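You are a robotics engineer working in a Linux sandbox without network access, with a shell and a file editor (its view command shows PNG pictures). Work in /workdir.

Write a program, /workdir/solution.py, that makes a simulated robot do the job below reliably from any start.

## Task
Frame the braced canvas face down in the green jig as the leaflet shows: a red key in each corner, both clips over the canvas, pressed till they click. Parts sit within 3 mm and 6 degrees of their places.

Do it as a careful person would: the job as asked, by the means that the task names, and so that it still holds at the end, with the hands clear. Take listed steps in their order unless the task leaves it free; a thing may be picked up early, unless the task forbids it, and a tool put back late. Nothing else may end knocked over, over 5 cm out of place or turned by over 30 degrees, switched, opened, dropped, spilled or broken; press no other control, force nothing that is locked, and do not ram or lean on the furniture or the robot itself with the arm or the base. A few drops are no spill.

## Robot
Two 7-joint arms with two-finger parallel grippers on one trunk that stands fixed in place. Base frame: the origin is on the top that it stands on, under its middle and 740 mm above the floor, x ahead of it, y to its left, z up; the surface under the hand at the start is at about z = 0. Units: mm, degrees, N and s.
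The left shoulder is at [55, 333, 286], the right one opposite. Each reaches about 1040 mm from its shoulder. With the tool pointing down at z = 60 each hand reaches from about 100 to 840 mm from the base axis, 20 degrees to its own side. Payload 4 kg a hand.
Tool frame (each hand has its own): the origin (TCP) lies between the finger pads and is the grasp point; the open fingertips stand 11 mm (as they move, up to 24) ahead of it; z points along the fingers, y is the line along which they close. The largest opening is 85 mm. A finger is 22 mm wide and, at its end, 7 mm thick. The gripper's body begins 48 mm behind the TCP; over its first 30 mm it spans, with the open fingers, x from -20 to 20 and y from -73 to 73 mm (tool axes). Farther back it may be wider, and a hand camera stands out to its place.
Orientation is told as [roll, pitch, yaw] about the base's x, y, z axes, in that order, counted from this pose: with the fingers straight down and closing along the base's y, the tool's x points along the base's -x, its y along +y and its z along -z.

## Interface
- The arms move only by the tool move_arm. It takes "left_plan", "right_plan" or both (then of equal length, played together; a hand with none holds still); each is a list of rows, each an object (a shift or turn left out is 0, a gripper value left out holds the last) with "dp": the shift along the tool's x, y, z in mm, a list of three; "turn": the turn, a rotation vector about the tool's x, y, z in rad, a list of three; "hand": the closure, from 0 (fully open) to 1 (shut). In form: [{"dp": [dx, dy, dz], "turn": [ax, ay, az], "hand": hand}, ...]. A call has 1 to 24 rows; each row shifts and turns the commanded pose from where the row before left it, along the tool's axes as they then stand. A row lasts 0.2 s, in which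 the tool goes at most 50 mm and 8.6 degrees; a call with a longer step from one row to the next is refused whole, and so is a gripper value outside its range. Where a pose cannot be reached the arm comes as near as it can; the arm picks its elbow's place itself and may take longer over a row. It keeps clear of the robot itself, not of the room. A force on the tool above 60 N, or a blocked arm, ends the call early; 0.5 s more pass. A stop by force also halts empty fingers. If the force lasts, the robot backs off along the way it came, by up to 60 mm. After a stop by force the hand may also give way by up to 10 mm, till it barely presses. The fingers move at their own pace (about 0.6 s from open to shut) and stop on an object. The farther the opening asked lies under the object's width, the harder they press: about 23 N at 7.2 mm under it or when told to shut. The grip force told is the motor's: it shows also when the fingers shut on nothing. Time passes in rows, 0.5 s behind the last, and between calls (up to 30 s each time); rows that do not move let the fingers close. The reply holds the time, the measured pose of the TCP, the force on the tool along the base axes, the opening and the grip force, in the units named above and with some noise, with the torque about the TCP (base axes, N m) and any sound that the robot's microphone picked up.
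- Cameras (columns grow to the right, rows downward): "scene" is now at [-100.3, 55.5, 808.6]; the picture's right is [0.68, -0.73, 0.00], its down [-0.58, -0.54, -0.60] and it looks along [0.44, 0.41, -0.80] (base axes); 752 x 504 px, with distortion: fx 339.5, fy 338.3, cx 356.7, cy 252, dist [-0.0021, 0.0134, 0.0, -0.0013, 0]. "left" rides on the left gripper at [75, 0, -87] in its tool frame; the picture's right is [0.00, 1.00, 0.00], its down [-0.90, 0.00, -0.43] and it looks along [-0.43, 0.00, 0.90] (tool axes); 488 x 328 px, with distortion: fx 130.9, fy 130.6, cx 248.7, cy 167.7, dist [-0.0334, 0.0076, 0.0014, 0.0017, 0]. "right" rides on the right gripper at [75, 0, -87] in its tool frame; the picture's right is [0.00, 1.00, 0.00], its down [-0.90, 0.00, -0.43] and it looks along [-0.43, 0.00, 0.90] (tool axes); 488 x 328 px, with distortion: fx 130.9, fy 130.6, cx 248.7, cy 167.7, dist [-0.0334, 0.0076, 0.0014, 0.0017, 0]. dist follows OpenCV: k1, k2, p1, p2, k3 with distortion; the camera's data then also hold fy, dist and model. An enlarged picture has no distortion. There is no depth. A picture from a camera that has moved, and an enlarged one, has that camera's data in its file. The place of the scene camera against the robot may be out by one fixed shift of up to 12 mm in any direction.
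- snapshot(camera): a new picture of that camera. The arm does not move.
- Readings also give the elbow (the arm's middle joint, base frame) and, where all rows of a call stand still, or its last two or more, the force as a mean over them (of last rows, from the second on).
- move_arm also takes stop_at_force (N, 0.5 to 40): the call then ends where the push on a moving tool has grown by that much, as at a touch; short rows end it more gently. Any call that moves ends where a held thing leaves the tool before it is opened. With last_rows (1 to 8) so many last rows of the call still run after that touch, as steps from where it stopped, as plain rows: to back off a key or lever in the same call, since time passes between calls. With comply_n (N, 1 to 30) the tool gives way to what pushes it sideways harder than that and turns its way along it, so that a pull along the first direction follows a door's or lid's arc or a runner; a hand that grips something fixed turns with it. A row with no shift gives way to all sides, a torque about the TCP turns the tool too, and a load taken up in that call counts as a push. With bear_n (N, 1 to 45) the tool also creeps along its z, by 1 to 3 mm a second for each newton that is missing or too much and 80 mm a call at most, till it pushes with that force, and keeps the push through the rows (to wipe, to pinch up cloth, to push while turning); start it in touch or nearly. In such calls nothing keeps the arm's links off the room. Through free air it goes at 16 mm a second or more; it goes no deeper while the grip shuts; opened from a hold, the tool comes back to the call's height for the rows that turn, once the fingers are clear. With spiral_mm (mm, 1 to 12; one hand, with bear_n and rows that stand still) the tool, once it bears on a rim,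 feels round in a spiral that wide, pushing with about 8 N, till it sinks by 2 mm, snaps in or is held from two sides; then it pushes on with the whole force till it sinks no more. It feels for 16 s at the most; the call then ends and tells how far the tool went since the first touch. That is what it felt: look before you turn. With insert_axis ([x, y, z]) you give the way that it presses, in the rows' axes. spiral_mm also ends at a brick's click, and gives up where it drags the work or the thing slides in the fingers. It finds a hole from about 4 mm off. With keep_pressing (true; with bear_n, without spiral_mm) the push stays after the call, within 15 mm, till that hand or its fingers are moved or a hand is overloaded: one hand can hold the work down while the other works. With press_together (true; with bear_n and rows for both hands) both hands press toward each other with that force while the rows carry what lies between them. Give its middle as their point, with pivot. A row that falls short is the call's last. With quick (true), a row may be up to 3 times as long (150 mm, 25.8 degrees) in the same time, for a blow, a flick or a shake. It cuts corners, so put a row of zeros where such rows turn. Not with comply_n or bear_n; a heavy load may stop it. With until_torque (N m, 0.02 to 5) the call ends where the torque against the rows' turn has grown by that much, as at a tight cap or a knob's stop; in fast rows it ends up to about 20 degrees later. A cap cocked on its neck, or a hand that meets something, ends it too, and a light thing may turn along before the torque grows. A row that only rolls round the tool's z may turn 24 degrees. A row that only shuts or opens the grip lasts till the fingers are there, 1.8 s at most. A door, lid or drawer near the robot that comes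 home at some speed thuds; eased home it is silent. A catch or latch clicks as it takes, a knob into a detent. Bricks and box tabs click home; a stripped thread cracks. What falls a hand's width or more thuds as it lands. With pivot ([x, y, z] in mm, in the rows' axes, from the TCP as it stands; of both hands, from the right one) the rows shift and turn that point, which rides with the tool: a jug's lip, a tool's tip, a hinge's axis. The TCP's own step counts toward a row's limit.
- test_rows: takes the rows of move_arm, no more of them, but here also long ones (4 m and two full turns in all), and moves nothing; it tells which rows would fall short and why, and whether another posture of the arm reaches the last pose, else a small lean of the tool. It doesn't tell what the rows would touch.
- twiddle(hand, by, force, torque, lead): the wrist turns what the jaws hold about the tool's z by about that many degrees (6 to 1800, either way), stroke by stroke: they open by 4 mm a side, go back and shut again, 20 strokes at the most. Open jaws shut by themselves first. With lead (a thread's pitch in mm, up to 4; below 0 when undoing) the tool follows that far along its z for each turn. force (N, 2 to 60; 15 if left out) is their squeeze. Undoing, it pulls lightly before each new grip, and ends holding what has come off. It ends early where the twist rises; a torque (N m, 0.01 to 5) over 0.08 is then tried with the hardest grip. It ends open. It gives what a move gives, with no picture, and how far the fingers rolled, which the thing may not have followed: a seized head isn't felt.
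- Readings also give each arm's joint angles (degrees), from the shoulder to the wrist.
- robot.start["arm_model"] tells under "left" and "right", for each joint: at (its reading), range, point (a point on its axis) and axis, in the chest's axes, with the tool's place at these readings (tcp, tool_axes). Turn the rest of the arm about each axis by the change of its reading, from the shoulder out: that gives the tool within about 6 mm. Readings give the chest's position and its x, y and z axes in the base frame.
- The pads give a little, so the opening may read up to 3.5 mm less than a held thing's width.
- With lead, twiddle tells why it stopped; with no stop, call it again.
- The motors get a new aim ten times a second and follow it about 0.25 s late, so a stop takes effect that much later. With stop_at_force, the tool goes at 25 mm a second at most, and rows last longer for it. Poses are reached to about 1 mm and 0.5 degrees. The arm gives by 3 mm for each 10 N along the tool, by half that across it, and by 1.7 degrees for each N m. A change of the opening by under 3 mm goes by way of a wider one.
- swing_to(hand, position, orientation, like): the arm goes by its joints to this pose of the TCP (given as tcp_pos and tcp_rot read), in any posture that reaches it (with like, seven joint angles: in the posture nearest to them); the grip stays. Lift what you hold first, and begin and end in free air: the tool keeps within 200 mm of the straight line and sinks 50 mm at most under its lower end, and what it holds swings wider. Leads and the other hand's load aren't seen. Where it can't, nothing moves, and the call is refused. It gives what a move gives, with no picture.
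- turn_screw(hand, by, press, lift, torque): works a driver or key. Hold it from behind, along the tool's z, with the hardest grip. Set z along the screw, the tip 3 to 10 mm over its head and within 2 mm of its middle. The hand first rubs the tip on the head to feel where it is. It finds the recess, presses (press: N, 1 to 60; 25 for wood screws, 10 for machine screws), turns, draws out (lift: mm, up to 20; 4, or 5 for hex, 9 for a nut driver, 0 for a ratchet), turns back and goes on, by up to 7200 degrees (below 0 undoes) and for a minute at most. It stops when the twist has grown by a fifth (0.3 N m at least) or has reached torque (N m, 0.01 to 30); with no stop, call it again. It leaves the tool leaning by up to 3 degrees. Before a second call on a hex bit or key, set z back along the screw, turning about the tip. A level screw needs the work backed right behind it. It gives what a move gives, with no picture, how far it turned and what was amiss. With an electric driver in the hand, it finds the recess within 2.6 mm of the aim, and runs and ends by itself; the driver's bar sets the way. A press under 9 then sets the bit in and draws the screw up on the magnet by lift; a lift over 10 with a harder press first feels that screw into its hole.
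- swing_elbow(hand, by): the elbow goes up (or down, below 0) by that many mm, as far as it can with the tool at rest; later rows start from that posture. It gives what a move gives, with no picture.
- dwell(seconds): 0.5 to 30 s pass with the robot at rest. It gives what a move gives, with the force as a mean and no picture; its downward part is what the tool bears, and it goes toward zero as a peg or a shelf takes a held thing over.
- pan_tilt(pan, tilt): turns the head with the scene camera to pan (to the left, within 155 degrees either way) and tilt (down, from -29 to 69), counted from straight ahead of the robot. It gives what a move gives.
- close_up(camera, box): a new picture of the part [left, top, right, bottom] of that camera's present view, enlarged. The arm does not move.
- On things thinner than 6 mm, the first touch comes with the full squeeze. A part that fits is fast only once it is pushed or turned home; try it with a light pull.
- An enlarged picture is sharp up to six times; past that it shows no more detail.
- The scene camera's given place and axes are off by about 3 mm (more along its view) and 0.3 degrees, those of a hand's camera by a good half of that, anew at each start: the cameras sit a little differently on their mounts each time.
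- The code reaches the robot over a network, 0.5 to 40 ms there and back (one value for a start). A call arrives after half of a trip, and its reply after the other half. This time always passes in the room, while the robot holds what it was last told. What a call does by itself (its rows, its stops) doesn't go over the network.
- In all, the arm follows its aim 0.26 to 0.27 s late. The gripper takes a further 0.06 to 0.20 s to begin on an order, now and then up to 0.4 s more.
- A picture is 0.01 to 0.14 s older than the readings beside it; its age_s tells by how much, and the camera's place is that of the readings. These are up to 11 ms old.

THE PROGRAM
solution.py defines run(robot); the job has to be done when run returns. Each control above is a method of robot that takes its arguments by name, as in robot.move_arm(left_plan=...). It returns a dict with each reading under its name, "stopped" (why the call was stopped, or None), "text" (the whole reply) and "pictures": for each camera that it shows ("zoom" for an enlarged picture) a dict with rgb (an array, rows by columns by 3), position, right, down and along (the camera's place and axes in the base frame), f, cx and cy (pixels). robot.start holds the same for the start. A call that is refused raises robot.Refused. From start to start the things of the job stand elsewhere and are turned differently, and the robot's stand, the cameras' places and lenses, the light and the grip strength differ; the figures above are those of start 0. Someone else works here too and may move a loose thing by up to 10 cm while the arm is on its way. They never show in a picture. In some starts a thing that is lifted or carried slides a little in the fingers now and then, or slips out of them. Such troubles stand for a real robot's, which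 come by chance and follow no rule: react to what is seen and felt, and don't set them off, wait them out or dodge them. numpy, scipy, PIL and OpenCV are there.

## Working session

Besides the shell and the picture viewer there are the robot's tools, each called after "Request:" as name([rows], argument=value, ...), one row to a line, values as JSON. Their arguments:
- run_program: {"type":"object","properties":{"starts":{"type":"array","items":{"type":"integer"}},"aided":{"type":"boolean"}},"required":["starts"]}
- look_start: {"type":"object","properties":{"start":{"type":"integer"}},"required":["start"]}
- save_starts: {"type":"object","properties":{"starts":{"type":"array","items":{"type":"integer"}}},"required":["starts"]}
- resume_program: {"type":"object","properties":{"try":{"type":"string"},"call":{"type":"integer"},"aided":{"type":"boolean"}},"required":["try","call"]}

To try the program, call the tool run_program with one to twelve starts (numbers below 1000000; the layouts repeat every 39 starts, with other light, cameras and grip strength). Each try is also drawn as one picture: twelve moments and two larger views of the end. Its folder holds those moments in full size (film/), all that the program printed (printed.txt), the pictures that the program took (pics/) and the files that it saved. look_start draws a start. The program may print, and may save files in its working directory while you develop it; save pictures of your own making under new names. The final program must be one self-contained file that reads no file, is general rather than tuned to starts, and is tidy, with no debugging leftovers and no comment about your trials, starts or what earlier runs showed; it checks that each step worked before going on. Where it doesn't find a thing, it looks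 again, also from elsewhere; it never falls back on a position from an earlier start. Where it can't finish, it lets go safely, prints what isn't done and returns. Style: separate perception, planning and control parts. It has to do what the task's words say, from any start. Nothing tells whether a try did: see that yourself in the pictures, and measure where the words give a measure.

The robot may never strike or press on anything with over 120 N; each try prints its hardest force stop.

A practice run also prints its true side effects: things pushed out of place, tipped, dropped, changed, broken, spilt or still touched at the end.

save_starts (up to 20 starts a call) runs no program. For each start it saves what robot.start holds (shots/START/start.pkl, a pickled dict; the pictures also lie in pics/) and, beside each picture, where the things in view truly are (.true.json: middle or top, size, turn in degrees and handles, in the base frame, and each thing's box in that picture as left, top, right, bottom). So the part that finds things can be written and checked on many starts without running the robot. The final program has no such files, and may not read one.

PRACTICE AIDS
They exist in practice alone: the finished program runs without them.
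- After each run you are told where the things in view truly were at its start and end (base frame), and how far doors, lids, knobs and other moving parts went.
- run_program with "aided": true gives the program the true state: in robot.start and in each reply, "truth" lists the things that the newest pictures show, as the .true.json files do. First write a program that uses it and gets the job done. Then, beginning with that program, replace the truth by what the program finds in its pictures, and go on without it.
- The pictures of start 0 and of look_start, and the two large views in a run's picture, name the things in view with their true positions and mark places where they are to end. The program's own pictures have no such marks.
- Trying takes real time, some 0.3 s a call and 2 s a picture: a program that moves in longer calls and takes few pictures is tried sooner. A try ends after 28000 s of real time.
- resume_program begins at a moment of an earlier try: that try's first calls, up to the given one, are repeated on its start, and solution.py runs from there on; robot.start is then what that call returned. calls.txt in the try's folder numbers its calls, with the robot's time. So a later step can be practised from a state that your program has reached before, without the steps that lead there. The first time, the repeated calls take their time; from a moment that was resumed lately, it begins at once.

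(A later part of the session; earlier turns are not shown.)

```bash
cd /workdir; cat src/40_recognition.py src/50_kinematics.py
```

```text
# ======================================================================================
# Perception, part 4: finding the room and the parts in pictures
# ======================================================================================

GOOD_FIT = 0.5      # how well a thing's edges have to agree with the pictures
FAIR_FIT = 0.34     # and how well those of each of its details
LIKELY_FIT = 0.65   # above which a candidate is looked at before anything else
PLAIN_FIT = 0.75    # above which there is no need to try other shapes
LEDGES = (BOARD_TOP, BOARD_TOP + LIP_HEIGHT + CLOTH, BOARD_TOP + BLOCK_HEIGHT, FRAME_TOP)     # where a part may land

# The table's borders: direction from the jig, the stretch in which each is sought, and how far along it.
BORDERS = (("left", np.pi, 480, 800, (-350, 300)), ("back", np.pi / 2, 380, 600, (-580, 800)),
           ("front", -np.pi / 2, 200, 700, (-600, 600)))


def guess_jig(view):
    """What looks most like the jig in a wide view of the head camera, its y axis pointing away from the robot."""
    (_, pose), = Chart(np.eye(4), (-100, -700), (900, 900), 4).matches(JIG, [view], 1)
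    return pose if pose[:3, 1] @ place_of(pose) > 0 else pose @ flat(0, 0, 0, np.pi)


def find_jig(guess, views):
    """The jig's pose; its height tells by how much that of the camera is out."""
    fit = locate(JIG, guess, views, 10, 4 * DEG, height=12) if views else None
    return fit.pose if fit and fit.score > GOOD_FIT else None


def find_leaflet(jig, view):
    """The leaflet, which stands behind the jig."""
    fit = locate(STANDING_LEAFLET, jig @ flat(0, 190), [view], 160, 20 * DEG)
    return fit.pose if fit.score > GOOD_FIT and len(fit.points) > 40 else None


def find_border(jig, views, heading, nearest, farthest, along):
    """How far from the jig, in a direction, the table ends at a wall or an edge; None if that is not in sight."""
    chart = Chart(jig @ flat(0, 0, 0, heading - np.pi / 2), (along[0], nearest), (along[1], farthest), 4)
    edges = chart.edges(views, "any", 0, 1.0)
    seen = edges != 0
    strength = (-edges.real * seen).sum(1) / (seen.sum(1) + 20)
    return nearest + 4 * int(strength.argmax()) if strength.max() > 0.15 else None


def candidates(world, kind, views, points, fallen):
    """(shape, pose), the likeliest first, where the views suggest a part that is not known yet.

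    A part that may have fallen is also sought toppled, and on top of the other things.
    """
    upright, found = SHAPES[kind], []
    cell, most, sag = (1.5, 30, 4) if upright.small else (3, 10, 14)
    layers = [(world.chart_over(points, upright.radius + 20, cell), 0.0)]
    if fallen and norm(points - place_of(world.jig)).min() < JIG.radius + upright.radius:
        layers += [(world.chart_over(JIG.corners_at(world.jig), 2 * upright.radius, cell), z) for z in LEDGES]
    for shape in LIES[kind] if fallen else [upright]:
        options = []
        for chart, z in layers:
            for score, pose in chart.matches(shape, views, 8 if z else 40, z):
                rests = [pose] * (z == 0) + ([world.settled(shape, pose)] if fallen and score > 0.28 else [])
                options += [(score, shape, rest) for rest in rests
                            if score > 0.28 and abs(rest[2, 3] - z) < sag and (rest is pose or rest[2, 3] > 0)
                            and world.has_room(shape, rest) and not world.has_twin(kind, rest)
                            and (shape.cue != "gold" or gold_share(world, shape, rest, views) > 0.3)]
        found += sorted(options, key=lambda option: -option[0])[:most if shape is upright else most // 2]
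    return [(shape, pose) for _, shape, pose in sorted(found, key=lambda option: -option[0])]


def fit_near(shape, pose, views, others, reach):
    """The best fit near a pose. A part that lies level keeps its height, whatever the camera's may be out by."""
    tilted = pose[2, 2] < np.cos(0.5 * DEG)
    fit = locate(shape, pose, views, reach, shape.period / 2 if shape.small else reach / shape.radius, others,
                 height=0 if shape.small else 2, tilt=0.06 * tilted)
    return fit if tilted else replace(fit, pose=levelled(fit.pose, pose[2, 3]))


def suggested(shape, pose, views, others):
    """The fit of a candidate, if the views make a closer look at it worth while."""
    if shape.small:
        fit = refine(shape, pose, views, others, reach=4)
        return fit if fit.score > 0.3 and has_colour(fit, views) else None
    fit = fit_near(shape, pose, views, others, 16)
    return fit if fit.score > 0.45 and min(fit.detail_scores, default=1) > 0.25 else None


def is_sound(fit):
    """Whether the pictures bear out a fit, and each of its details that is in sight."""
    return len(fit.points) > 12 and fit.score > GOOD_FIT and min(fit.detail_scores, default=1) > FAIR_FIT


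def is_plain(fit):
    return fit.score > PLAIN_FIT and min(fit.detail_scores, default=0) > LIKELY_FIT


def is_telling(world, fit):
    """Whether enough of a part is in sight to tell its kind. One end of a moulding does if the others are known."""
    if len(fit.detail_scores) >= min(len(fit.shape.details), 3):
        return True
    return fit.shape.cue == "gold" and is_plain(fit) and not all(map(world.missing, MOULDINGS))


def merit(fit):
    """A fit's score, with credit for a moulding's pockets: little else tells it from one that lies on its back."""
    has_pockets = any(fit.shape is SHAPES[kind] for kind in MOULDINGS)
    return fit.score + 0.4 * has_pockets * np.mean(fit.detail_scores or [FAIR_FIT])


def recognise(shapes, pose, views, others=(), reach=8.0):
    """The fit of a part near the pose, if the views show one. The first of the shapes is the likeliest."""
    fits = []
    for shape in shapes if views else ():
        upright = shape in SHAPES.values()
        for yaw in (0,) if shape.small or upright and shape is shapes[0] else (0, np.pi):
            fits.append(fit_near(shape, pose @ flat(0, 0, 0, yaw), views, others, reach))
        if len(fits) == 1 and is_plain(fits[0]):
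            break
    fit = max(fits, key=lambda fit: merit(fit) + 0.03 * (fit.shape is shapes[0]), default=None)
    return fit if fit and is_sound(fit) else None


def colour_at(points, views):
    colours = np.vstack([np.zeros((0, 3))] + [view.colours(points)[view.sees(points)] for view in views])
    return np.median(colours, 0) + 4 if len(colours) else None


def has_colour(fit, views):
    """Whether a small part is of its colour, judged against what lies around it."""
    body = colour_at(apply(fit.pose, prism(circle(2.5, corners=6), 1, 6)), views)
    ground = colour_at(apply(fit.pose, at_height(circle(fit.shape.radius + 12, corners=16), 0)), views)
    if body is None or ground is None:
        return False
    return is_red(body) if fit.shape.cue == "red" else body[0] < 1.25 * body[1] and body.sum() < 0.85 * ground.sum()


def is_red(colours):
    """Red, or pink with glare; not gold, brown or grey."""
    r, g, b = np.moveaxis(colours, -1, 0)
    return r - g > np.maximum(0.13 * r, 3 * (g - b))


def is_gold(colours, white):
    """Gold, or as bright with glare as the picture gets."""
    r, g, b = colours.T
    return (g - b > 0.25 * (g + b + 8)) & (r > g) | (r > 0.93 * white[0]) & (g > 0.93 * white[1])


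def gold_share(world, shape, pose, views, itself=None):
    """How much of a moulding's core looks gold, leaving out where known parts lie before or behind it."""
    line = [(x * shape.radius, y, 0) for x in np.linspace(-0.7, 0.7, 15) for y in (-5, 5)]
    core = apply(pose, shape.solids[0].corners.mean(0) + line)
    known = [solid for part in world.parts if part is not itself and gap_between(part.pose, pose)[0] < 2.5 * shape.radius
             for solid in part.solids()]
    gold = []
    for view in views:
        seen = core[view.sees(core)]
        for solid in known if len(seen) else ():
            seen = seen[~solid.hides(2 * seen - view.eye, view.eye)]
        gold += list(is_gold(view.colours(seen), view.white)) if len(seen) else []
    return sum(gold) / (len(gold) + 2)


def shows_key(seat, views):
    """Whether there is red in both pockets of a key's place, and none about them."""
    def red_share(outline):
        points = apply(seat, at_height(outline, KEY_HEIGHT))
        red = np.hstack([[]] + [is_red(view.colours(points)[view.sees(points)]) for view in views])
        return red.mean() if len(red) > len(points) / 3 else np.nan
    wings = [red_share(circle(2, x, corners=12)) for x in (-6, 6)]
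    return all(share > 0.5 for share in wings) and red_share(circle(1) * (15, 10)) < 0.12


def is_mirage(world, fit, views, itself=None):
    """Whether a fit only borrows its looks: a key from one that sits in its place, a moulding from any long edges."""
    if fit.shape.cue == "gold":
        as_known = itself and itself.shape is fit.shape and is_plain(fit)
        return not as_known and gold_share(world, fit.shape, fit.pose, views, itself) < 0.6
    return fit.shape.cue == "red" and any(norm(key.pose[:2, 3] - fit.pose[:2, 3]) < 14 and shows_key(key.pose, views)
                                          for key in world.fitted("key"))


def fit_in_hand(load, tool, views):
    """Where a held part is; it may have slid down between the pads."""
    shape, pose = load.part.shape, tool @ load.in_tool
    twists = in_axes(tool, ALL_MOVES)
    slack = (0.7, 0.4, 1.0, 0.01, 0.01, 0.3 if shape is SHAPES["clip"] else 0.01)
    fits = [refine(shape, shifted(pose, -slide * UP), views, (), twists, slack, reach=9) for slide in (0, 5, 8, 11)]
    return max(fits, key=lambda fit: fit.score + 0.07 * (fit is fits[0]))


# ======================================================================================
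# Planning, part 1: the arms' kinematics and bodies
# ======================================================================================

TOOL_DOWN = np.diag([-1.0, 1.0, -1.0, 1.0])     # fingers straight down, closing along y
TURN_WEIGHT = 300.0                             # mm that count as much as one radian

# Balls that cover an arm: the joint whose frame carries it (7 is the tool), its place, its radius.
ARM_BALLS = np.array(
    [(1, 0, y, z, 50) for y, z in ((-40, 0), (40, 0), (-28, 70), (28, 70))] + [(1, 0, 0, 140, 56)]
    + [(2, 0, 0, z, 52) for z in (0, 70)] + [(2, 0, y, 140, 48) for y in (-22, 22)]
    + [(3, 0, y, 0, 50) for y in (-32, 32)]
    + [(3, 0, 0, 70, 58), (3, 0, 0, 140, 46), (4, 0, 0, 0, 42), (4, 0, 0, 55, 46)]
    + [(5, 0, y, 0, 42) for y in (-22, 22)] + [(5, 0, 0, 55, 48), (6, 0, 0, 0, 42)]
    + [(7, 0, 0, -160, 46), (7, 55, 0, -155, 36), (7, 0, 0, -110, 46), (7, 72, 0, -100, 32)]
    + [(7, 0, y, -62, 36) for y in (-38, 0, 38)], float)
SHOULDER, ELBOW, FOREARM, HAND, PALM = 2, 9, 11, 19, 23     # where these end or begin among the balls
CAMERA_MOUNT = camera_pose({"position": (75, 0, -87), "right": (0, 1, 0),
                            "down": (-0.9024, 0, -0.431), "along": (-0.431, 0, 0.9024)})

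# What carries the head: a drum, a plate and a pole; and all that with the head itself.
STAND = Balls.joined([Balls.along((0, 0, 10), (0, 0, 50), 54), Balls.along((18, 0, 95), (-110, 0, 95), 42),
                      Balls.along((0, 0, 100), (-130, 0, 660), 24)])
MAST = Balls.joined([STAND, Balls([(-145, 0, 780)], 110)])


def tool_pose(position, roll_pitch_yaw):
    """The pose that a reading of the robot tells."""
    return rigid(position, Rotation.from_euler("xyz", roll_pitch_yaw, degrees=True).as_rotvec()) @ TOOL_DOWN


def roll_pitch_yaw(pose):
    return Rotation.from_matrix((pose @ TOOL_DOWN)[:3, :3]).as_euler("xyz", degrees=True).tolist()


def spins(axis, angles):
    """A stack of rotations about y (axis 1) or z (axis 2)."""
    i, j = (2, 0) if axis == 1 else (0, 1)
    turns = np.zeros((len(angles), 3, 3))
    turns[:, axis, axis] = 1
    turns[:, i, i] = turns[:, j, j] = np.cos(angles)
    turns[:, j, i] = np.sin(angles)
    turns[:, i, j] = -turns[:, j, i]
    return turns


class Chain:
    """One arm. With all joints at zero it stands upright, its axes along z and y in turn."""

    def __init__(self, model, chest):
        pose, points, axes = rigid(chest), [], []
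        for axis, point, reading in zip(unit(np.array(model["axis"])), np.array(model["point"]), model["at"]):
            points.append(apply(pose, point))
            axes.append(pose[:3, :3] @ axis)
            pose = pose @ rigid(point, -reading * DEG * axis) @ rigid(-point)
        self.points = np.vstack(points + [apply(pose, model["tcp"])])
        self.signs = np.round(np.sum(axes, 1))
        self.tool_axes = np.round(pose[:3, :3] @ np.transpose(model["tool_axes"]))
        self.low, self.high = np.transpose(model["range"]) * DEG
        self.shoulder = np.r_[self.points[0, :2], self.points[1, 2]]
        self.upper, self.fore, self.hand = np.diff(self.points[[1, 3, 5, 7], 2])

    def frames(self, postures):
        """The poses of the seven joints and of the tool, for each posture."""
        postures = np.atleast_2d(postures) * self.signs
        frames = np.tile(np.eye(4), (len(postures), 8, 1, 1))
        turn, place = np.eye(3), self.points[0]
        for j in range(7):
            turn = turn @ spins(2 - j % 2, postures[:, j])
            frames[:, j, :3, :3], frames[:, j, :3, 3] = turn, place
            place = place + turn @ (self.points[j + 1] - self.points[j])
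        frames[:, 7, :3, :3], frames[:, 7, :3, 3] = turn @ self.tool_axes, place
        return frames

    def tools(self, postures):
        return self.frames(postures)[:, 7]

    def settle(self, postures, poses, rounds=4):
        """The nearest postures that give the tool poses, and how far each one misses."""
        for last in range(rounds, -1, -1):
            frames = self.frames(postures)
            tools = frames[:, 7]
            turn = Rotation.from_matrix(poses[..., :3, :3] @ tools[:, :3, :3].transpose(0, 2, 1))
            miss = np.c_[poses[..., :3, 3] - tools[:, :3, 3], TURN_WEIGHT * turn.as_rotvec()]
            if not last:
                return postures, norm(miss)
            axes = np.stack([frames[:, j, :3, 2 - j % 2] * self.signs[j] for j in range(7)], 1)
            levers = tools[:, None, :3, 3] - frames[:, :7, :3, 3]
            rates = np.concatenate([np.cross(axes, levers), TURN_WEIGHT * axes], 2)
            gain = np.linalg.solve(rates.transpose(0, 2, 1) @ rates + 4 * np.eye(6), miss[..., None])
            postures = postures + (rates @ gain)[..., 0].clip(-0.4, 0.4)

    def within_range(self, postures, margin=2 * DEG):
        return np.all((postures > self.low + margin) & (postures < self.high - margin), -1)

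    def postures(self, pose, rolls=np.arange(-75, 76, 15) * DEG):
        """Postures that give the tool pose, for several rolls of the upper arm."""
        wrist = place_of(pose) - self.hand * pose[:3, 2] - self.shoulder
        cosine = (wrist @ wrist - self.upper ** 2 - self.fore ** 2) / (2 * self.upper * self.fore)
        if not np.cos(self.high[3]) < cosine < 0.995:
            return np.zeros((0, 7))
        out = self.fore * np.sqrt(1 - cosine ** 2)
        rolls = rolls[np.abs(out * np.sin(rolls)) < 0.95 * norm(wrist[:2])]
        aside = out * np.sin(rolls)
        ahead = np.sqrt(wrist[:2] @ wrist[:2] - aside ** 2)
        arm = [np.arctan2(wrist[1], wrist[0]) - np.arctan2(aside, ahead),
               np.arctan2(ahead, wrist[2]) - np.arctan2(out * np.cos(rolls), self.upper + self.fore * cosine),
               rolls, np.full(len(rolls), np.arccos(cosine))]
        forearm = spins(2, arm[0]) @ spins(1, arm[1]) @ spins(2, arm[2]) @ spins(1, arm[3])
        rest = forearm.transpose(0, 2, 1) @ pose[:3, :3] @ self.tool_axes.T
        guesses = np.column_stack(arm + [np.arctan2(rest[:, 1, 2], rest[:, 0, 2]), np.arccos(rest[:, 2, 2].clip(-1, 1)),
                                         np.arctan2(rest[:, 2, 1], -rest[:, 2, 0])])
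        postures, miss = self.settle(guesses * self.signs, pose, 3)
        postures = wrap(postures)
        return postures[(miss < 1) & self.within_range(postures)]

    def balls(self, postures, in_tool=np.zeros((0, 4))):
        """Centres (posture, ball, 3) and radii of the arm's balls and of further ones that the tool carries."""
        table = np.vstack([ARM_BALLS, np.c_[np.full(len(in_tool), 7), in_tool]])
        frames = self.frames(postures)[:, table[:, 0].astype(int)]
        return np.einsum("nbij,bj->nbi", frames[..., :3, :3], table[:, 1:4]) + frames[..., :3, 3], table[:, 4]

    def column(self):
        """The part of the arm that stays in place."""
        return Balls.along(self.shoulder * [1, 1, 0], self.shoulder - [0, 0, 40], 50)

    def body(self, posture, opening=FULL_OPENING, with_hand=True):
        centres, radii = self.balls(posture, finger_balls(opening))
        end = None if with_hand else HAND
        return Balls.joined([Balls(centres[0, :end], radii[:end]), self.column()])


def finger_balls(opening):
    inner = opening / 2
    return np.array([(0, s * y, z, radius) for s in (-1, 1) for y, z, radius in
                     ((inner + 12, -25, 25), (inner + 6, fingertip(opening) - 13, 14))])
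```

```bash
cd /workdir; cat src/60_planning.py | head -c 29500
```

```text
# ======================================================================================
# Planning, part 2: free postures, and routes between them
# ======================================================================================

HOVER = 75.0            # how high over the table a part's underside is carried
LOOSE_HEIGHT = MOULDING_HEIGHT + PIN_HEIGHT
LINK_SLACK, HAND_SLACK = 20.0, 6.0
SWING_SLACK = 18.0      # how much further the hand and its load keep from the furniture on their way
SIGHT_LINE = unit(np.array([0, -0.2, 1]))      # in a hand camera's axes: clear of the fingers


@dataclass
class Load:
    """A part in the fingers."""
    part: Part
    grasp: "Grasp"
    in_tool: np.ndarray     # the part's pose in the tool frame, as last measured
    goal: "Goal"
    tries: int = 2          # how often it may still be offered to a place before it has to be taken anew


class Space:
    """The room that one arm has, with its fingers at an opening and with what they hold."""

    def __init__(self, world, chain, other_arm, opening=50.0, load=None):
        self.chain, self.load = chain, load
        self.furniture = world.furniture()
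        self.bodies = Balls.joined([MAST, other_arm])
        self.floor = world.height() + 8
        self.jig = Solid(prism(rectangle(*np.outer(BOARD_HALF, (-1, 1)).ravel()), 0, self.floor)).moved(world.jig)
        self.in_tool = finger_balls(opening)
        if load:
            points = np.vstack([solid.points(30) for solid in load.part.shape.solids_at(load.in_tool)])
            self.in_tool = np.vstack([self.in_tool, np.c_[points, np.zeros(len(points))]])

    def clearance(self, postures, at_work=False):
        """How much room each posture has to spare; at work, the fingers may go in among the things."""
        centres, radii = self.chain.balls(postures, self.in_tool)
        room = self.bodies.distance(centres)
        room[:, FOREARM:] = np.minimum(room[:, FOREARM:], self.chain.column().distance(centres[:, FOREARM:]))
        to_furniture = np.min([body.distance(centres) for body in self.furniture], 0)
        if at_work:
            room = np.min([room, centres[..., 2] - LOOSE_HEIGHT, self.jig.distance(centres)], 0)
            room[:, PALM:] = np.inf
        else:
            room = np.minimum(room, centres[..., 2] - self.floor)
            to_furniture[:, HAND:] -= SWING_SLACK
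        room = np.minimum(room, to_furniture)
        upper_arm = norm(centres[:, HAND:, None] - centres[:, None, :ELBOW]) - radii[:ELBOW]
        room[:, HAND:] = np.minimum(room[:, HAND:], upper_arm.min(2))
        slack = np.where(np.arange(len(radii)) < HAND, LINK_SLACK, HAND_SLACK)
        return (room - radii - slack)[:, SHOULDER:].min(1)

    def strain(self, postures, room):
        """A cost for being cramped, near a joint's limit or stretched out."""
        to_limit = np.minimum(postures - self.chain.low, self.chain.high - postures).min(1)
        return (np.maximum(1 - room / 25, 0) + np.maximum(1 - to_limit / (10 * DEG), 0)
                + 2 * np.maximum(1 - postures[:, 3] / (35 * DEG), 0) + 0.4 * np.abs(postures[:, [2, 4]]).max(1))

    def stances(self, pose, lift=0.0, onward=()):
        """Free postures `lift` above a tool pose, and their costs. From them the tool can go down and shift onward."""
        above = self.chain.postures(shifted(pose, lift * UP)) if pose[2, 2] < -0.4 else np.zeros((0, 7))
        if not len(above):
            return above, np.zeros(0)
        postures, good, room = above, True, self.clearance(above, True)
        for target in [pose] + [shifted(pose, shift) for shift in onward]:
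            postures, miss = self.chain.settle(postures, target)
            room = np.minimum(room, self.clearance(postures, True))
            good = good & (room > 0) & (miss < 1) & self.chain.within_range(postures, 3 * DEG)
        return above[good], np.maximum(self.strain(above, room), self.strain(postures, room))[good]

    def upright(self, tools):
        """Where the top of the load, or the back of the empty hand, points."""
        return tools[:, :3, :3] @ (self.load.in_tool[:3, 2] if self.load else -UP)

    def passable(self, start, end, gently):
        """Whether the joints can go evenly from one posture to the other; gently is level and low."""
        path = np.linspace(start, end, int(np.abs(end - start).max() / (2.5 * DEG)) + 3)
        tools = self.chain.tools(path)
        places = tools[:, :3, 3]
        chord = places[-1] - places[0]
        share = ((places - places[0]) @ chord / max(chord @ chord, 1)).clip(0, 1)
        heights, lean = places[:, 2], np.arccos(self.upright(tools)[:, 2].clip(-1, 1))
        if norm(places - places[0] - share[:, None] * chord).max() > 160 or heights.min() < min(heights[[0, -1]]) - 35:
            return False
        if gently and (heights.max() > max(heights[[0, -1]]) + 30 or lean.max() > max(lean[[0, -1]]) + 12 * DEG):
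            return False
        room = self.clearance(path)
        leaving = [room[i] + 0.15 * norm(places - places[i]) for i in (0, -1)]
        return np.all(room > np.minimum(np.min(leaving, 0), 0) - 3)

    def waypoints(self, start, end, count, gently, random):
        """Free postures scattered about the way between two others, many of them upright."""
        share, spread = random.uniform(0.05, 0.95, (count, 1)), random.uniform(0, 0.8, (count, 1)) ** 2
        scattered = start + share * (end - start) + spread * random.normal(size=(count, 7))
        tools = self.chain.tools(scattered)
        up = self.upright(tools)
        righting = unit(np.cross(up, UP)) * np.arccos(up[:, 2:].clip(-1, 1))
        tools[:, :3, :3] = Rotation.from_rotvec(righting).as_matrix() @ tools[:, :3, :3]
        heights = self.chain.tools(np.array([start, end]))[:, 2, 3]
        tools[:, 2, 3] = np.interp(share[:, 0], (0, 1), heights) + (20 if gently else 350) * random.uniform(size=count) ** 3
        postures, miss = self.chain.settle(scattered, tools, 6)
        postures = np.vstack([postures[miss < 30], scattered[:0 if gently else count // 2]])
        return postures[self.chain.within_range(postures, 4 * DEG) & (self.clearance(postures) > 0)]

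    def route(self, start, end, known, random, detour=False):
        """The postures to swing through, perhaps some known ones, and at last `end`; None if there is no way."""
        for gently, count in ((bool(self.load), 120), (bool(self.load), 300), (False, 300)):
            if not detour and self.passable(start, end, gently):
                return [end]
            nodes = np.vstack([start, end, self.waypoints(start, end, count, gently, random), *known[:(count > 120) * 8]])
            lengths, free = cdist(nodes, nodes, "chebyshev") + 0.1 * cdist(nodes, nodes) + 0.3, set()
            lengths[0, 1] = lengths[1, 0] = np.inf
            for _ in range(500):
                _, onward = dijkstra(lengths, indices=1, return_predecessors=True)
                if onward[0] < 0:
                    break
                way = [0]
                while way[-1] != 1:
                    way.append(onward[way[-1]])
                for leg in set(zip(way, way[1:])) - free:
                    if self.passable(*nodes[list(leg)], gently):
                        free.add(leg)
                    else:
                        lengths[leg] = lengths[leg[::-1]] = np.inf
                if free.issuperset(zip(way, way[1:])):
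                    return list(nodes[way[1:]])
        return None


def travel(starts, ends):
    """The cost of going from each of some postures to each of some others."""
    return 0.4 * cdist(np.atleast_2d(starts), np.atleast_2d(ends), "chebyshev")


def resting_posture(world, chain, other_chain):
    """Upright, with the hand high up and turned away from the other arm as far as the walls allow."""
    outward = -np.sign(chain.shoulder[1])
    postures = np.array([(outward * swing, -8, 0, 62, 0, 100, 0) for swing in (40, 25, 10, -5, -20, -35, -50)]) * DEG
    room = Space(world, chain, other_chain.column()).clearance(postures)
    return postures[np.argmax(np.minimum(room, 30))]


# ======================================================================================
# Planning, part 3: grasps, transfers and places to look from
# ======================================================================================

@dataclass
class Grip:
    """How a shape is taken."""
    lows: list          # (height of the fingertips over the part's underside, cost)
    top: float          # up to where the pads touch it
    ways: list          # (turn of the hand against the part in degrees, width between the pads, cost)
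    offsets: list       # (along the pads, cost)
    tilt: float = 0.0   # of the hand toward the part's +y, in degrees; the other measures are tilted with it
    aside: float = 0.0  # of the hand along that y
    roll: float = 0.0   # how far a toppled moulding is then turned toward its -y side, in degrees


def either_way(*offsets):
    return [(0, 0)] + [(sign * offset, cost) for offset, cost in offsets for sign in (-1, 1)]


def across(width, cost=0.0):
    return [(yaw, width, cost) for yaw in (0, 180)]


def lengthwise(width, cost=0.0):
    return [(yaw, width, cost) for yaw in (-90, 90)]


def rolling_grip(shape, tilt, depth, roll):
    """Across, and only `depth` down the sides, so that the lower finger stays off the table when the hand turns."""
    _, y, z = apply(rigid(turn=(tilt * DEG, 0, 0)), np.vstack([solid.corners for solid in shape.solids[:2]])).T
    low = min(z[side * y > (side * y).max() - 0.5].max() for side in (-1, 1)) - depth
    return Grip([(low, 0)], z.max(), across(np.ptp(y)), ALONG_MOULDING, tilt, (y.min() + y.max()) / 2, roll)


ALONG_MOULDING = either_way((22, 0.8), (44, 2.3))
MOULDING_GRIP = Grip([(9.5, 0), (BOARD_TOP + 3, 2.75)], MOULDING_HEIGHT, across(MOULDING_WIDTH), ALONG_MOULDING)
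KNOB = 2 * CLIP_RADIUS
TO_CAMERA = [(-4, 0), (2, 1)]       # offsets that keep the pads off the table when a part is turned up
RISKY = 20.0                        # the cost of a grasp that is only tried when nothing else is left
GRIPS = {
    SHAPES["long moulding"]: MOULDING_GRIP,
    SHAPES["short moulding"]: MOULDING_GRIP,
    **{shape: rolling_grip(shape, *way) for shape, way in zip(
        ROLLED["long moulding"] + ROLLED["short moulding"],
        ((0, 11, 50), (0, 5.5, 43), (30, 6.5, 50), (24.3, 11, 70), (0, 11, 50), (15, 5.5, 61), (24.3, 11, 70)))},
    SHAPES["canvas"]: Grip([(5, 0)], CANVAS_HEIGHT, lengthwise(BRACE_WIDTH), either_way((15, 0.5))),
    SHAPES["key"]: Grip([(4.8, 0), (10, RISKY)], KEY_HEIGHT, lengthwise(2 * KEY[0]) + across(2 * KEY[1], 2.5),
                        either_way((6, 4))),
    KEY_ON_SIDE: Grip([(3, 0)], 2 * KEY[1], across(2 * KEY[0]) + lengthwise(KEY_HEIGHT, 1), TO_CAMERA),
    KEY_ON_END: Grip([(3, 0)], 2 * KEY[0], across(2 * KEY[1]) + lengthwise(KEY_HEIGHT, 1), TO_CAMERA),
    SHAPES["clip"]: Grip([(5.5, 0)], CLIP_HEIGHT, [(yaw - 90, KNOB, abs(yaw) / 120) for yaw in range(-150, 181, 30)],
                         either_way((6, 4))),
    CLIP_ON_TOP: Grip([(3, 0)], CLIP_HEIGHT, across(KNOB), TO_CAMERA),
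    **{shape: Grip([(3, 0)], KNOB, across(KNOB), either_way((8.5, 0), (11, 1))) for shape in CLIPS_ON_SIDE}}
LEANS = (0, 12, -12, 24, -24, 36, -36, 48, 60)      # above 0 the camera is on the upper side
RIGHTING = 72 * DEG     # how far a toppled key or clip is turned; it falls the rest of the way
SWEEP = 45.0            # how far the opening hand draws a rolled moulding on, so that it trips over
TURNING_HEIGHT = 14.0   # how far over the table such turns end
FINGER_MARGIN = 2.5
RELEASE_PLAY = 8.0      # how much wider than the part the fingers open to let go of it


@dataclass(eq=False)
class Grasp:
    tool: np.ndarray    # the tool's pose in the part's frame
    width: float        # of the part between the pads; 0 if the closed fingers only press on it
    opening: float      # on the way down
    cost: float


@dataclass(eq=False)
class Goal:
    pose: np.ndarray
    place: int = None   # None for a free spot on the table


@dataclass
class Transfer:
    cost: float
    side: str
    part: Part
    grasp: Grasp
    posture: np.ndarray     # hovering over the part
    goal: Goal


def pads_over(turned, opening, low, top):
    """The tool pose whose pads reach down to `low`, with what they cover below `top` about the z axis."""
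    x, z = np.meshgrid(np.linspace(-PAD_HALF_WIDTH, PAD_HALF_WIDTH, 23), fingertip(opening) - np.arange(PAD_LENGTH))
    pad = apply(turned, np.c_[x.ravel(), np.zeros(x.size), z.ravel()])
    rise = low - pad[:, 2].min()
    x, y, _ = pad[pad[:, 2] + rise <= top].mean(0)
    return shifted(turned, (-x, -y, rise))


def leaning(yaw, lean):
    """The hand, turned about the vertical and leaning about its closing line, in degrees."""
    return flat(0, 0, 0, yaw * DEG) @ TOOL_DOWN @ rigid(turn=(0, lean * DEG, 0))


@lru_cache(maxsize=None)
def grasps(shape):
    """All grasps of a shape, the best first."""
    grip, found = GRIPS[shape], []
    for (yaw, width, way_cost), (offset, offset_cost), (low, low_cost), lean in itertools.product(
            grip.ways, grip.offsets, grip.lows, LEANS):
        tool = shifted(pads_over(leaning(yaw, lean), width, low, grip.top), offset * flat(0, 0, 0, yaw * DEG)[:3, 0])
        tool = rigid(turn=(-grip.tilt * DEG, 0, 0)) @ shifted(tool, (0, grip.aside, 0))
        cost = way_cost + offset_cost + low_cost + (abs(lean) / 15) ** 1.5
        found += [Grasp(tool, width, width + 18, cost), Grasp(tool, width, width + 9, cost + 0.5)]
    return sorted(found, key=lambda grasp: grasp.cost)


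@lru_cache(maxsize=None)
def touches(shape):
    """Ways to set the closed fingers on top of a shape, a little above it; beside the pin, if it has one."""
    height = max(solid.corners[:, 2].max() for solid in shape.solids[:2]) + FINGER_MARGIN + 0.5
    spots = (-25, 25) if shape is SHAPES["long moulding"] else (0,)
    found = [Grasp(shifted(pads_over(leaning(yaw, lean), 0, height, height + 0.5), (x, 0, 0)), 0, 0, abs(lean) / 12)
             for x, yaw, lean in itertools.product(spots, range(0, 360, 30), LEANS)]
    return sorted(found, key=lambda grasp: grasp.cost)


@lru_cache(maxsize=None)
def footprint(shape):
    """Points over the table that a part takes up with the fingers, and with the hand if that is to roll it over."""
    corners = shape.corners_at(np.eye(4))
    bodies = [Solid(corners), Solid(prism(circle(grasps(shape)[0].opening / 2 + 12, corners=8), 0, 1))]
    if GRIPS[shape].roll:
        bodies += [Solid(np.vstack([corners, corners - (0, SWEEP + 15, 0)])), Solid(prism(rectangle(-60, 60, -190, 0), 0, 1))]
    points = np.vstack([body.points(6) for body in bodies]) * (1, 1, 0)
    return points[np.unique(np.round(points / 12), axis=0, return_index=True)[1]]


def is_on_edge(part, pose):
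    """Whether this is the pose in which a toppled moulding is held to be tripped over."""
    return part.rolled and pose[2, 1] > 0.6


def sweep_from(pose):
    """The level shift that trips it over."""
    return -SWEEP * levelled(pose, 0)[:3, 1]


@lru_cache(maxsize=None)
def gripper_skin(opening):
    return np.vstack([solid.points(5) for solid in gripper_solids(opening)])


def finger_room(tool, opening, bodies, height=40.0):
    """The least distance from the gripper, up to a height over the TCP, to the bodies."""
    points = apply(tool, gripper_skin(opening))
    points = points[points[:, 2] < tool[2, 3] + height]
    return min([body.distance(points).min(initial=np.inf) for body in bodies], default=np.inf)


def held_pose(part, grasp, tool):
    """A part's pose in the tool frame once the pads have squared it up and centred it."""
    x, _, z = apply(inverse(tool), place_of(part.pose))
    pose = inverse(grasp.tool)
    pose[[0, 2], 3] = x, z
    return pose


def lift_from(pose):
    return max(HOVER - pose[2, 3], 45.0)


class Planner:
    """Chooses what an arm is to do. While one arm works, the other is at rest."""

    def __init__(self, world, chains):
        self.world, self.chains = world, chains
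        self.random = np.random.default_rng(0)

    def other_chain(self, side):
        return next(chain for name, chain in self.chains.items() if name != side)

    def rest(self, side):
        return resting_posture(self.world, self.chains[side], self.other_chain(side))

    def space(self, side):
        other = self.other_chain(side)
        return Space(self.world, self.chains[side], other.body(resting_posture(self.world, other, self.chains[side])))

    def targets(self, part):
        """Where a part is wanted: in an open place or, if it is toppled, where it can be set up again."""
        turns = part.shape.like_turns
        if not part.toppled:
            return [Goal(self.world.seat(part.kind, place) @ turn, place)
                    for place in self.world.open_places(part.kind) for turn in turns]
        tilt = rigid(turn=(GRIPS[part.shape].roll * DEG, 0, 0) if part.rolled else (0, -RIGHTING, 0))
        tilt = shifted(tilt, (TURNING_HEIGHT - part.shape.corners_at(tilt)[:, 2].min()) * UP)
        if part.rolled:
            return [Goal(spot @ tilt) for spot in self.handiest(self.free_spots(part, 5), np.s_[:60:3])]
        spots = np.array([flat(x, y) for x, y in np.unique(self.free_spots(part, 45)[:, :2, 3], axis=0)])
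        return [Goal(spot @ flat(0, 0, 0, yaw * DEG) @ tilt @ turn)
                for spot in self.handiest(spots, np.s_[:6:5]) for yaw in range(0, 360, 45) for turn in turns]

    def handiest(self, poses, ranks):
        """For each arm, the poses of these ranks when sorted by how easy they are to work at."""
        places = poses.reshape(-1, 4, 4)[:, :2, 3]
        costs = [np.abs(norm(places - chain.shoulder[:2]) - 560) + 0.3 * norm(places - self.world.jig[:2, 3])
                 for chain in self.chains.values()]
        return [poses[i] for cost in costs for i in np.argsort(cost)[ranks]]

    def fingers_fit(self, part, pose, tool, opening):
        """Whether the open fingers would have room around the part, if it lay at the pose."""
        point = place_of(pose @ tool)
        bodies = self.world.things(part, point, 110) + part.shape.solids_at(pose) + [TABLE]
        fixtures = [body for body in self.fixtures() if body.distance(point) < 130]
        return (finger_room(pose @ tool, opening, bodies) > FINGER_MARGIN
                and finger_room(pose @ tool, opening, fixtures, np.inf) > FINGER_MARGIN)

    def stances(self, space, part, pose, tool, opening):
        onward = [sweep_from(pose) - TURNING_HEIGHT * UP] if is_on_edge(part, pose) else []
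        postures, costs = space.stances(pose @ tool, lift_from(pose), onward)
        fit = len(postures) and self.fingers_fit(part, pose, tool, opening)
        return (postures, costs) if fit else (postures[:0], costs[:0])

    def deliveries(self, space, part, grasp, goals):
        """(goal, postures over it, their costs) for the goals that a part can be brought to in a grasp."""
        options = []
        for goal in goals:
            sinks = POCKET_DEPTH * (part.kind == "key" and goal.place is not None)      # further than the fingers go
            options.append((goal, *self.stances(space, part, shifted(goal.pose, sinks * UP), grasp.tool,
                                                grasp.width + RELEASE_PLAY)))
        return [option for option in options if len(option[1])]

    def direct(self, parts, goals, starts, choices, limit=np.inf):
        """The cheapest way to take one of the parts to one of the goals, in one of the grasps to choose from.

        `starts` holds, for each arm that may do it, its posture and the cost of calling on it.
        """
        best, spaces = None, {side: self.space(side) for side in starts}
        for grasp, side in itertools.product(choices, starts) if goals else ():
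            if grasp.cost > min(limit, best.grasp.cost + 1.2 if best else np.inf):
                break
            posture, first_cost = starts[side]
            picks = [(part, *self.stances(spaces[side], part, part.pose, grasp.tool, grasp.opening)) for part in parts]
            picks = [pick for pick in picks if len(pick[1])]
            puts = self.deliveries(spaces[side], picks[0][0], grasp, goals) if picks else []
            for (part, hovers, costs), (goal, overs, put_costs) in itertools.product(picks, puts):
                totals = (first_cost + grasp.cost + part.wear + costs + travel(posture, hovers)[0]
                          + (travel(hovers, overs) + put_costs).min(1))
                if best is None or totals.min() < best.cost:
                    best = Transfer(totals.min(), side, part, grasp, hovers[totals.argmin()], goal)
        return best

    def room_for(self, part, poses, outline):
        """For each of some poses of a part at one height, the room between an outline of it and all else."""
        world = self.world
        outlines = (outline * [1, 1, 0] + 3 * UP) @ poses[:, :3, :3].transpose(0, 2, 1) + poses[:, None, :3, 3]
        things = [solid for solid in world.things(part) if solid.corners[:, 2].max() > poses[0, 2, 3] + 1]
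        room = [body.distance(outlines) for body in things + world.furniture() + self.fixtures()]
        return np.min(room + [apply(inverse(world.jig), outlines)[..., 1] - world.front - 20], 0).min(1)

    def free_spots(self, part, room=12):
        """Poses on the table with room around them for the part and the fingers."""
        world = self.world
        spots = itertools.product(np.arange(world.left + 100, OWN_RIGHT - part.shape.radius, 40),
                                  np.arange(world.front + 80, world.back - 100, 40),
                                  np.arange(0, part.shape.period, np.pi / 4))
        poses = np.array([world.jig @ flat(x, y, 0, yaw) for x, y, yaw in spots])
        for stride in (9, 1):
            poses = poses[self.room_for(part, poses, footprint(part.shape)[::stride]) > room] if len(poses) else poses
        return poses

    def drag_goals(self, part):
        """Spots that a part can be drawn to without touching anything, and at which it can be taken."""
        spaces = [self.space(side) for side in self.chains]
        for reach in (15, 30, 55, 90)[0 if part.shape.small else 1:]:
            found = []
            for shift in at_height(circle(reach, corners=16), 0):
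                way = np.array([shifted(part.pose, share * shift) for share in np.linspace(0, 1, 7)])
                room = self.room_for(part, way, part.shape.skin)
                if room.min() > min(room[0], 4) - 0.5 and room[-1] > reach / 4 and any(
                        len(self.stances(space, part, way[-1], grasp.tool, grasp.opening + 5)[0])
                        for grasp in grasps(part.shape)[:40] for space in spaces):
                    found.append((room[-1], Goal(way[-1])))
            if found:
                return [goal for _, goal in sorted(found, key=lambda option: -option[0])[:2]]
        return []

    def finishers(self, part, targets, count=4):
        """The best (grasp, side) in which a part can be brought to one of its targets."""
        spaces = {side: self.space(side) for side in self.chains}
        return list(itertools.islice(((grasp, side) for grasp, side in itertools.product(grasps(part.shape), spaces)
                                      if self.deliveries(spaces[side], part, grasp, targets)), count))

    def staging_goals(self, part, first, finishers, count=8):
        """Free spots in reach of the first arm at which the part can be taken in a finishing grasp."""
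        spaces = {side: self.space(side) for side in self.chains}

        def awkwardness(pose):
            sides = {first, finishers[0][1]}
            return (max(abs(norm(pose[:2, 3] - self.chains[side].shoulder[:2]) - 460) for side in sides)
                    + 0.15 * norm(place_of(pose) - place_of(self.world.jig)))
        spots = sorted(self.free_spots(part), key=awkwardness)[:200]
        good = (Goal(pose) for pose in spots if any(
            len(self.stances(spaces[side], part, pose, grasp.tool, grasp.opening)[0]) for grasp, side in finishers))
        return list(itertools.islice(good, count))

    def transfer(self, parts, starts):
        """What to do next with one of some like parts: take it to a target or to a handier spot, or draw it free."""
        def cheapest(options):
            return min(filter(None, options), key=lambda option: option.cost, default=None)

        def staging(choices):
            return cheapest(self.direct([part], self.staging_goals(part, side, finishers), {side: start}, choices)
                            for part, (side, start) in itertools.product(parts, starts.items()))

        shape, targets = parts[0].shape, self.targets(parts[0])
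        finishers = self.finishers(parts[0], targets)
        if not finishers:
            return None
        safe, risky = ([grasp for grasp in grasps(shape) if (grasp.cost >= RISKY) == wanted] for wanted in (False, True))
        return (self.direct(parts, targets, starts, safe, max(4.0, finishers[-1][0].cost + 0.1))
                or staging(safe)
                or self.direct(parts, targets, starts, safe)
                or cheapest(self.direct([part], self.drag_goals(part), starts, touches(shape)) for part in parts)
                or staging(risky))

    def goals_for(self, side, load):
        """Lists of goals for a held part, the most wanted first."""
        part = load.part
        targets = self.targets(part)
        if load.goal:
            yield [goal for goal in [load.goal] if load.tries or goal.place is None]
            yield targets if load.tries else []
        finishers = self.finishers(part, targets)
        yield self.staging_goals(part, side, finishers, 20) if finishers else []
        yield [Goal(pose) for pose in self.random.permutation(self.free_spots(part))[:150]]

    def delivery(self, side, load, posture):
        """Where to bring a held part, and the posture over that goal; None if there is nowhere."""
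        for goals in self.goals_for(side, load):
            options = [(cost, goal, over)
                       for goal, overs, costs in self.deliveries(self.space(side), load.part, load.grasp, goals)
                       for over, cost in zip(overs, costs + travel(posture, overs)[0])]
            if options:
                return min(options, key=lambda option: option[0])[1:]
        return None

    def fixtures(self):
        return self.world.leaflet_solids() + [STAND] + [chain.column() for chain in self.chains.values()]

    def lookouts(self, side, points, distance, posture):
        """(cost, posture, yaw) from which a hand's camera looks at the points, the cheapest first."""
        space, points, found = self.space(side), np.atleast_2d(points), []
        for yaw, lean in itertools.product(range(-180, 180, 30), (0, 20, -20, -35)):
            tool = leaning(yaw, lean)
            tool = shifted(tool, points.mean(0) - apply(tool @ CAMERA_MOUNT, distance * SIGHT_LINE))
            postures, costs = space.stances(tool)
            free = space.clearance(postures) > 8 if len(postures) else []
            if any(free):
                costs = costs[free] + travel(posture, postures[free])[0]
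                best, eye = postures[free][costs.argmin()], place_of(tool @ CAMERA_MOUNT)
                bodies = self.fixtures() + [space.bodies, space.chain.body(best, with_hand=False)]
                hidden = np.any([body.hides(points + 5 * UP, eye) for body in bodies], 0).mean()
                found += [(costs.min() + abs(lean) / 30 + 8 * hidden, best, yaw * DEG)] if hidden < 0.8 else []
        return sorted(found, key=lambda lookout: lookout[0])
```

```bash
cd /workdir; cat src/60_planning.py | tail -c +29501; cat src/70_control.py src/75_eyes.py
```

```text
# ======================================================================================
# Control, part 1: the arms
# ======================================================================================

ROWS_PER_CALL = 24
ROW_TURN = 7 * DEG


class Blocked(Trouble):
    """The arm met something that it should not have."""


class NoWay(Trouble):
    """There is no way to a posture, or the robot would not go it."""


class Rig:
    """The robot, with its latest readings."""

    def __init__(self, robot):
        self.robot = robot
        self.reading = robot.start
        self.arms = [Arm(self, side) for side in ("left", "right")]

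    def call(self, control, **arguments):
        try:
            reply = getattr(self.robot, control)(**arguments)
        except self.robot.Refused as refusal:
            raise NoWay(f"{control} was refused: {refusal}") from None
        if "left_tcp_pos" in reply:
            self.reading = reply
        return reply

    def arm(self, side):
        return next(arm for arm in self.arms if arm.side == side)

    def other(self, arm):
        return self.arms[arm is self.arms[0]]


class Arm:
    """Moves one arm, and keeps track of the pose that it was last told to hold."""

    def __init__(self, rig, side):
        self.rig, self.side = rig, side
        self.chain = Chain(rig.reading["arm_model"][side], rig.reading["chest position"])
        self.aim = self.pose
        self.load = None
        self.heard_click = False

    def read(self, name):
        return self.rig.reading[f"{self.side}_{name}"]

    @property
    def pose(self):
        return tool_pose(self.read("tcp_pos"), self.read("tcp_rot"))

    @property
    def posture(self):
        return np.array(self.read("joint angles")) * DEG

    @property
    def opening(self):
        return float(np.clip(self.read("grip_width"), 0, FULL_OPENING))

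    def body(self, with_hand=True):
        return self.chain.body(self.posture, self.opening, with_hand)

    def holds(self):
        return self.opening > 5

    def tool_for(self, pose):
        """The tool pose that gives the held part this pose."""
        return pose @ inverse(self.load.in_tool)

    def swing(self, posture, pose=None):
        """Goes by the joints, which also ends more exactly than rows do."""
        pose = self.chain.tools(posture)[0] if pose is None else pose
        reply = self.rig.call("swing_to", hand=self.side, position=place_of(pose).tolist(),
                              orientation=roll_pitch_yaw(pose), like=(posture / DEG).tolist())
        self.aim = self.pose if reply["stopped"] else pose
        if reply["stopped"]:
            raise Blocked(reply["stopped"])

    def trim(self, pose):
        """Goes the last few millimetres to a pose as exactly as the arm can."""
        for _ in range(2):
            self.swing(self.chain.settle(self.posture[None], pose)[0][0], pose)
            distance, angle = gap_between(self.pose, pose)
            if distance < 0.6 and angle < 0.3 * DEG:
                break

    def play(self, rows, **options):
        reply = self.rig.call("move_arm", **{f"{self.side}_plan": rows}, **options)
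        self.heard_click |= bool(re.search(r"heard:.*(snap|click)", reply["text"]))
        return reply["stopped"]

    def line(self, pose, step=20.0, touch=None, rest=1, **options):
        """Goes straight to the pose, or till it pushes with `touch` newtons; tells whether it touched."""
        start, change = self.aim, inverse(self.aim) @ pose
        shift, turn = place_of(change), turn_of(change)
        count = int(np.ceil(max(norm(shift) / step, norm(turn) / ROW_TURN, 1)))
        rows = [{"dp": (shift @ rigid(turn=turn * i / count)[:3, :3] / count).tolist(), "turn": (turn / count).tolist()}
                for i in range(count)] + [{}] * rest
        options.update({"stop_at_force": touch} if touch else {})
        for first in range(0, len(rows), ROWS_PER_CALL):
            stopped = self.play(rows[first:first + ROWS_PER_CALL], **options)
            if stopped and "as much as was asked" in stopped:
                share = apply(inverse(start), place_of(self.pose)) @ shift / max(shift @ shift, 1e-6)
                self.aim = start @ rigid(share * shift, np.clip(share, 0, 1) * turn)
                return True
            if stopped:
                self.aim = self.pose
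                raise Blocked(stopped)
        self.aim = pose
        return False

    def spiral(self, force, width):
        """Bears straight down and feels round in a spiral till the tool sinks."""
        stopped = self.play([{}], bear_n=force, spiral_mm=width, insert_axis=(-UP @ self.aim[:3, :3]).tolist())
        self.aim = self.pose
        if stopped and not self.holds():
            raise Blocked(stopped)

    def sweep(self, shift, width):
        """Shifts briskly, and opens the fingers to a width just after setting off."""
        rows = [{"dp": (shift @ self.aim[:3, :3] / 4).tolist()} for _ in range(4)] + [{}]
        rows[1]["hand"] = float(1 - width / FULL_OPENING)
        stopped = self.play(rows)
        self.aim = self.pose if stopped else shifted(self.aim, shift)
        if stopped:
            raise Blocked(stopped)

    def rise(self, by, step=15.0):
        self.line(shifted(self.aim, by * UP), step)

    def open_to(self, width):
        if abs(self.opening - width) > 1.5:
            self.play([{"hand": float(np.clip(1 - width / FULL_OPENING, 0, 1))}])

    def grip(self):
        self.play([{"hand": 1.0}, {}])
        return self.opening


# ======================================================================================
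# Control, part 2: the cameras
# ======================================================================================

SCAN_DETAIL = 1.0       # pixels per mm when searching


class Camera:
    """Takes enlarged pictures, which have no distortion."""

    fewest = 1      # how many points of the table a picture has to be of use for

    def __init__(self, rig, world, name):
        self.rig, self.world, self.name = rig, world, name
        self.lens = rig.robot.start["pictures"][name]
        self.size = np.array(np.shape(self.lens["rgb"])[1::-1])
        self.correction = np.eye(4)

    def outlook(self):
        """What the camera would show now, without taking a picture."""
        return View(self.lens, self.pose(), self.robot_in_view() + self.world.leaflet_solids())

    def zoom(self, centre=(0, 0), times=1.0):
        half = (self.size - 0.02) / (2 * np.clip(times, 1, 6))
        centre = np.clip(centre, half + 0.005, self.size - half - 0.005)
        reply = self.rig.call("close_up", camera=self.name, box=np.r_[centre - half, centre + half].tolist())
        picture = reply["pictures"]["zoom"]
        self.note(camera_pose(picture))
        return View(picture, self.pose(), self.outlook().occluders)

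    def look(self, spots):
        """Pictures, as large as can be, of those of the round spots (point, radius) that are in sight."""
        outlook, views = self.outlook(), []
        for point, radius in spots:
            ring = at_height(circle(radius, corners=12), 0)
            core = point + np.vstack([0.6 * ring, 0.2 * ring])
            if outlook.sees(core, 3).mean() > 0.15 and not any(view.contains(view.project(core)).all() for view in views):
                pixels = outlook.project(point + ring)
                views.append(self.zoom((pixels.min(0) + pixels.max(0)) / 2, (self.size / np.ptp(pixels, axis=0)).min()))
        return views

    def has_in_sight(self, shape, pose):
        """Whether a good share of one of a thing's details would show in a picture."""
        ring, outlook = at_height(circle(8, corners=12), 0), self.outlook()
        return any(outlook.sees(apply(pose, point) + ring, 3).mean() > 0.45 for point, _ in shape.details)

    def look_at(self, shape, pose, margin=0.0, middle=False):
        spots = shape.details + [((0, 0, 20), 45)] * (middle and not shape.small)
        return self.look([(apply(pose, point), radius + margin) for point, radius in spots])

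    def scan(self, points):
        """Pictures that cover those of the points which the camera sees well, and which points these are."""
        outlook, views = self.outlook(), []
        pixels, times = outlook.project(points), SCAN_DETAIL / outlook.pixels_per_mm(points)
        seen = outlook.sees(points, 4) & (times < 6) & (unit(outlook.eye - points)[:, 2] > 0.5)
        pending = np.flatnonzero(seen)
        while len(pending):
            reach = 0.46 * self.size / np.maximum(times[pending], 1)[:, None]
            first = pixels[pending[np.argmax(norm(pixels[pending] - pixels[pending].mean(0)))]]
            centres = np.all(np.abs(pixels[pending] - first) <= reach, 1)
            inside = np.all(np.abs(pixels[pending[centres], None] - pixels[pending]) <= reach[centres, None], 2)
            best = inside.sum(1).argmax()
            if inside[best].sum() >= self.fewest:
                views.append(self.zoom(pixels[pending[centres][best]], times[pending[centres][best]]))
            else:
                seen[pending[inside[best]]] = False
            pending = pending[~inside[best]]
        return views, seen


class HeadCamera(Camera):
    PAN_AXIS = np.array([-160.0, 0.0])
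    fewest = 6

    def __init__(self, rig, world):
        super().__init__(rig, world, "scene")
        self.told = camera_pose(self.lens)

    def pose(self):
        return self.correction @ self.told

    def note(self, told):
        self.told = told

    def robot_in_view(self):
        return [Balls.joined([arm.body() for arm in self.rig.arms] + [STAND])]

    def turn(self, pan, tilt):
        """Turns the head, and gives its whole view from there."""
        self.rig.call("pan_tilt", pan=float(np.clip(pan, -150, 150)), tilt=float(np.clip(tilt, 20, 68.5)))
        return self.zoom()

    def face(self, point):
        x, y = point[:2] - self.PAN_AXIS
        return self.turn(np.arctan2(y, x) / DEG, np.arctan2(self.told[2, 3] - point[2], np.hypot(x, y) - 70) / DEG)


class HandCamera(Camera):
    def __init__(self, rig, world, arm):
        super().__init__(rig, world, arm.side)
        self.arm = arm
        self.offsets = []               # of the place that pictures tell from the one the readings give
        self.told = None
        self.calibrated = False

    def pose(self):
        if self.told and self.told[0] is self.rig.reading:
            return shifted(self.told[1], -np.median(self.offsets, 0)) @ self.correction
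        return self.arm.pose @ CAMERA_MOUNT @ self.correction

    def note(self, told):
        if not self.told or self.told[0] is not self.rig.reading:
            self.offsets.append(place_of(told) - place_of(self.arm.pose @ CAMERA_MOUNT))
        self.told = self.rig.reading, told

    def robot_in_view(self):
        solids = [solid.grown(1.0).moved(self.arm.pose) for solid in gripper_solids(round(self.arm.opening))]
        return solids + [Balls.joined([self.arm.body(False), self.rig.other(self.arm).body(), MAST])]
```

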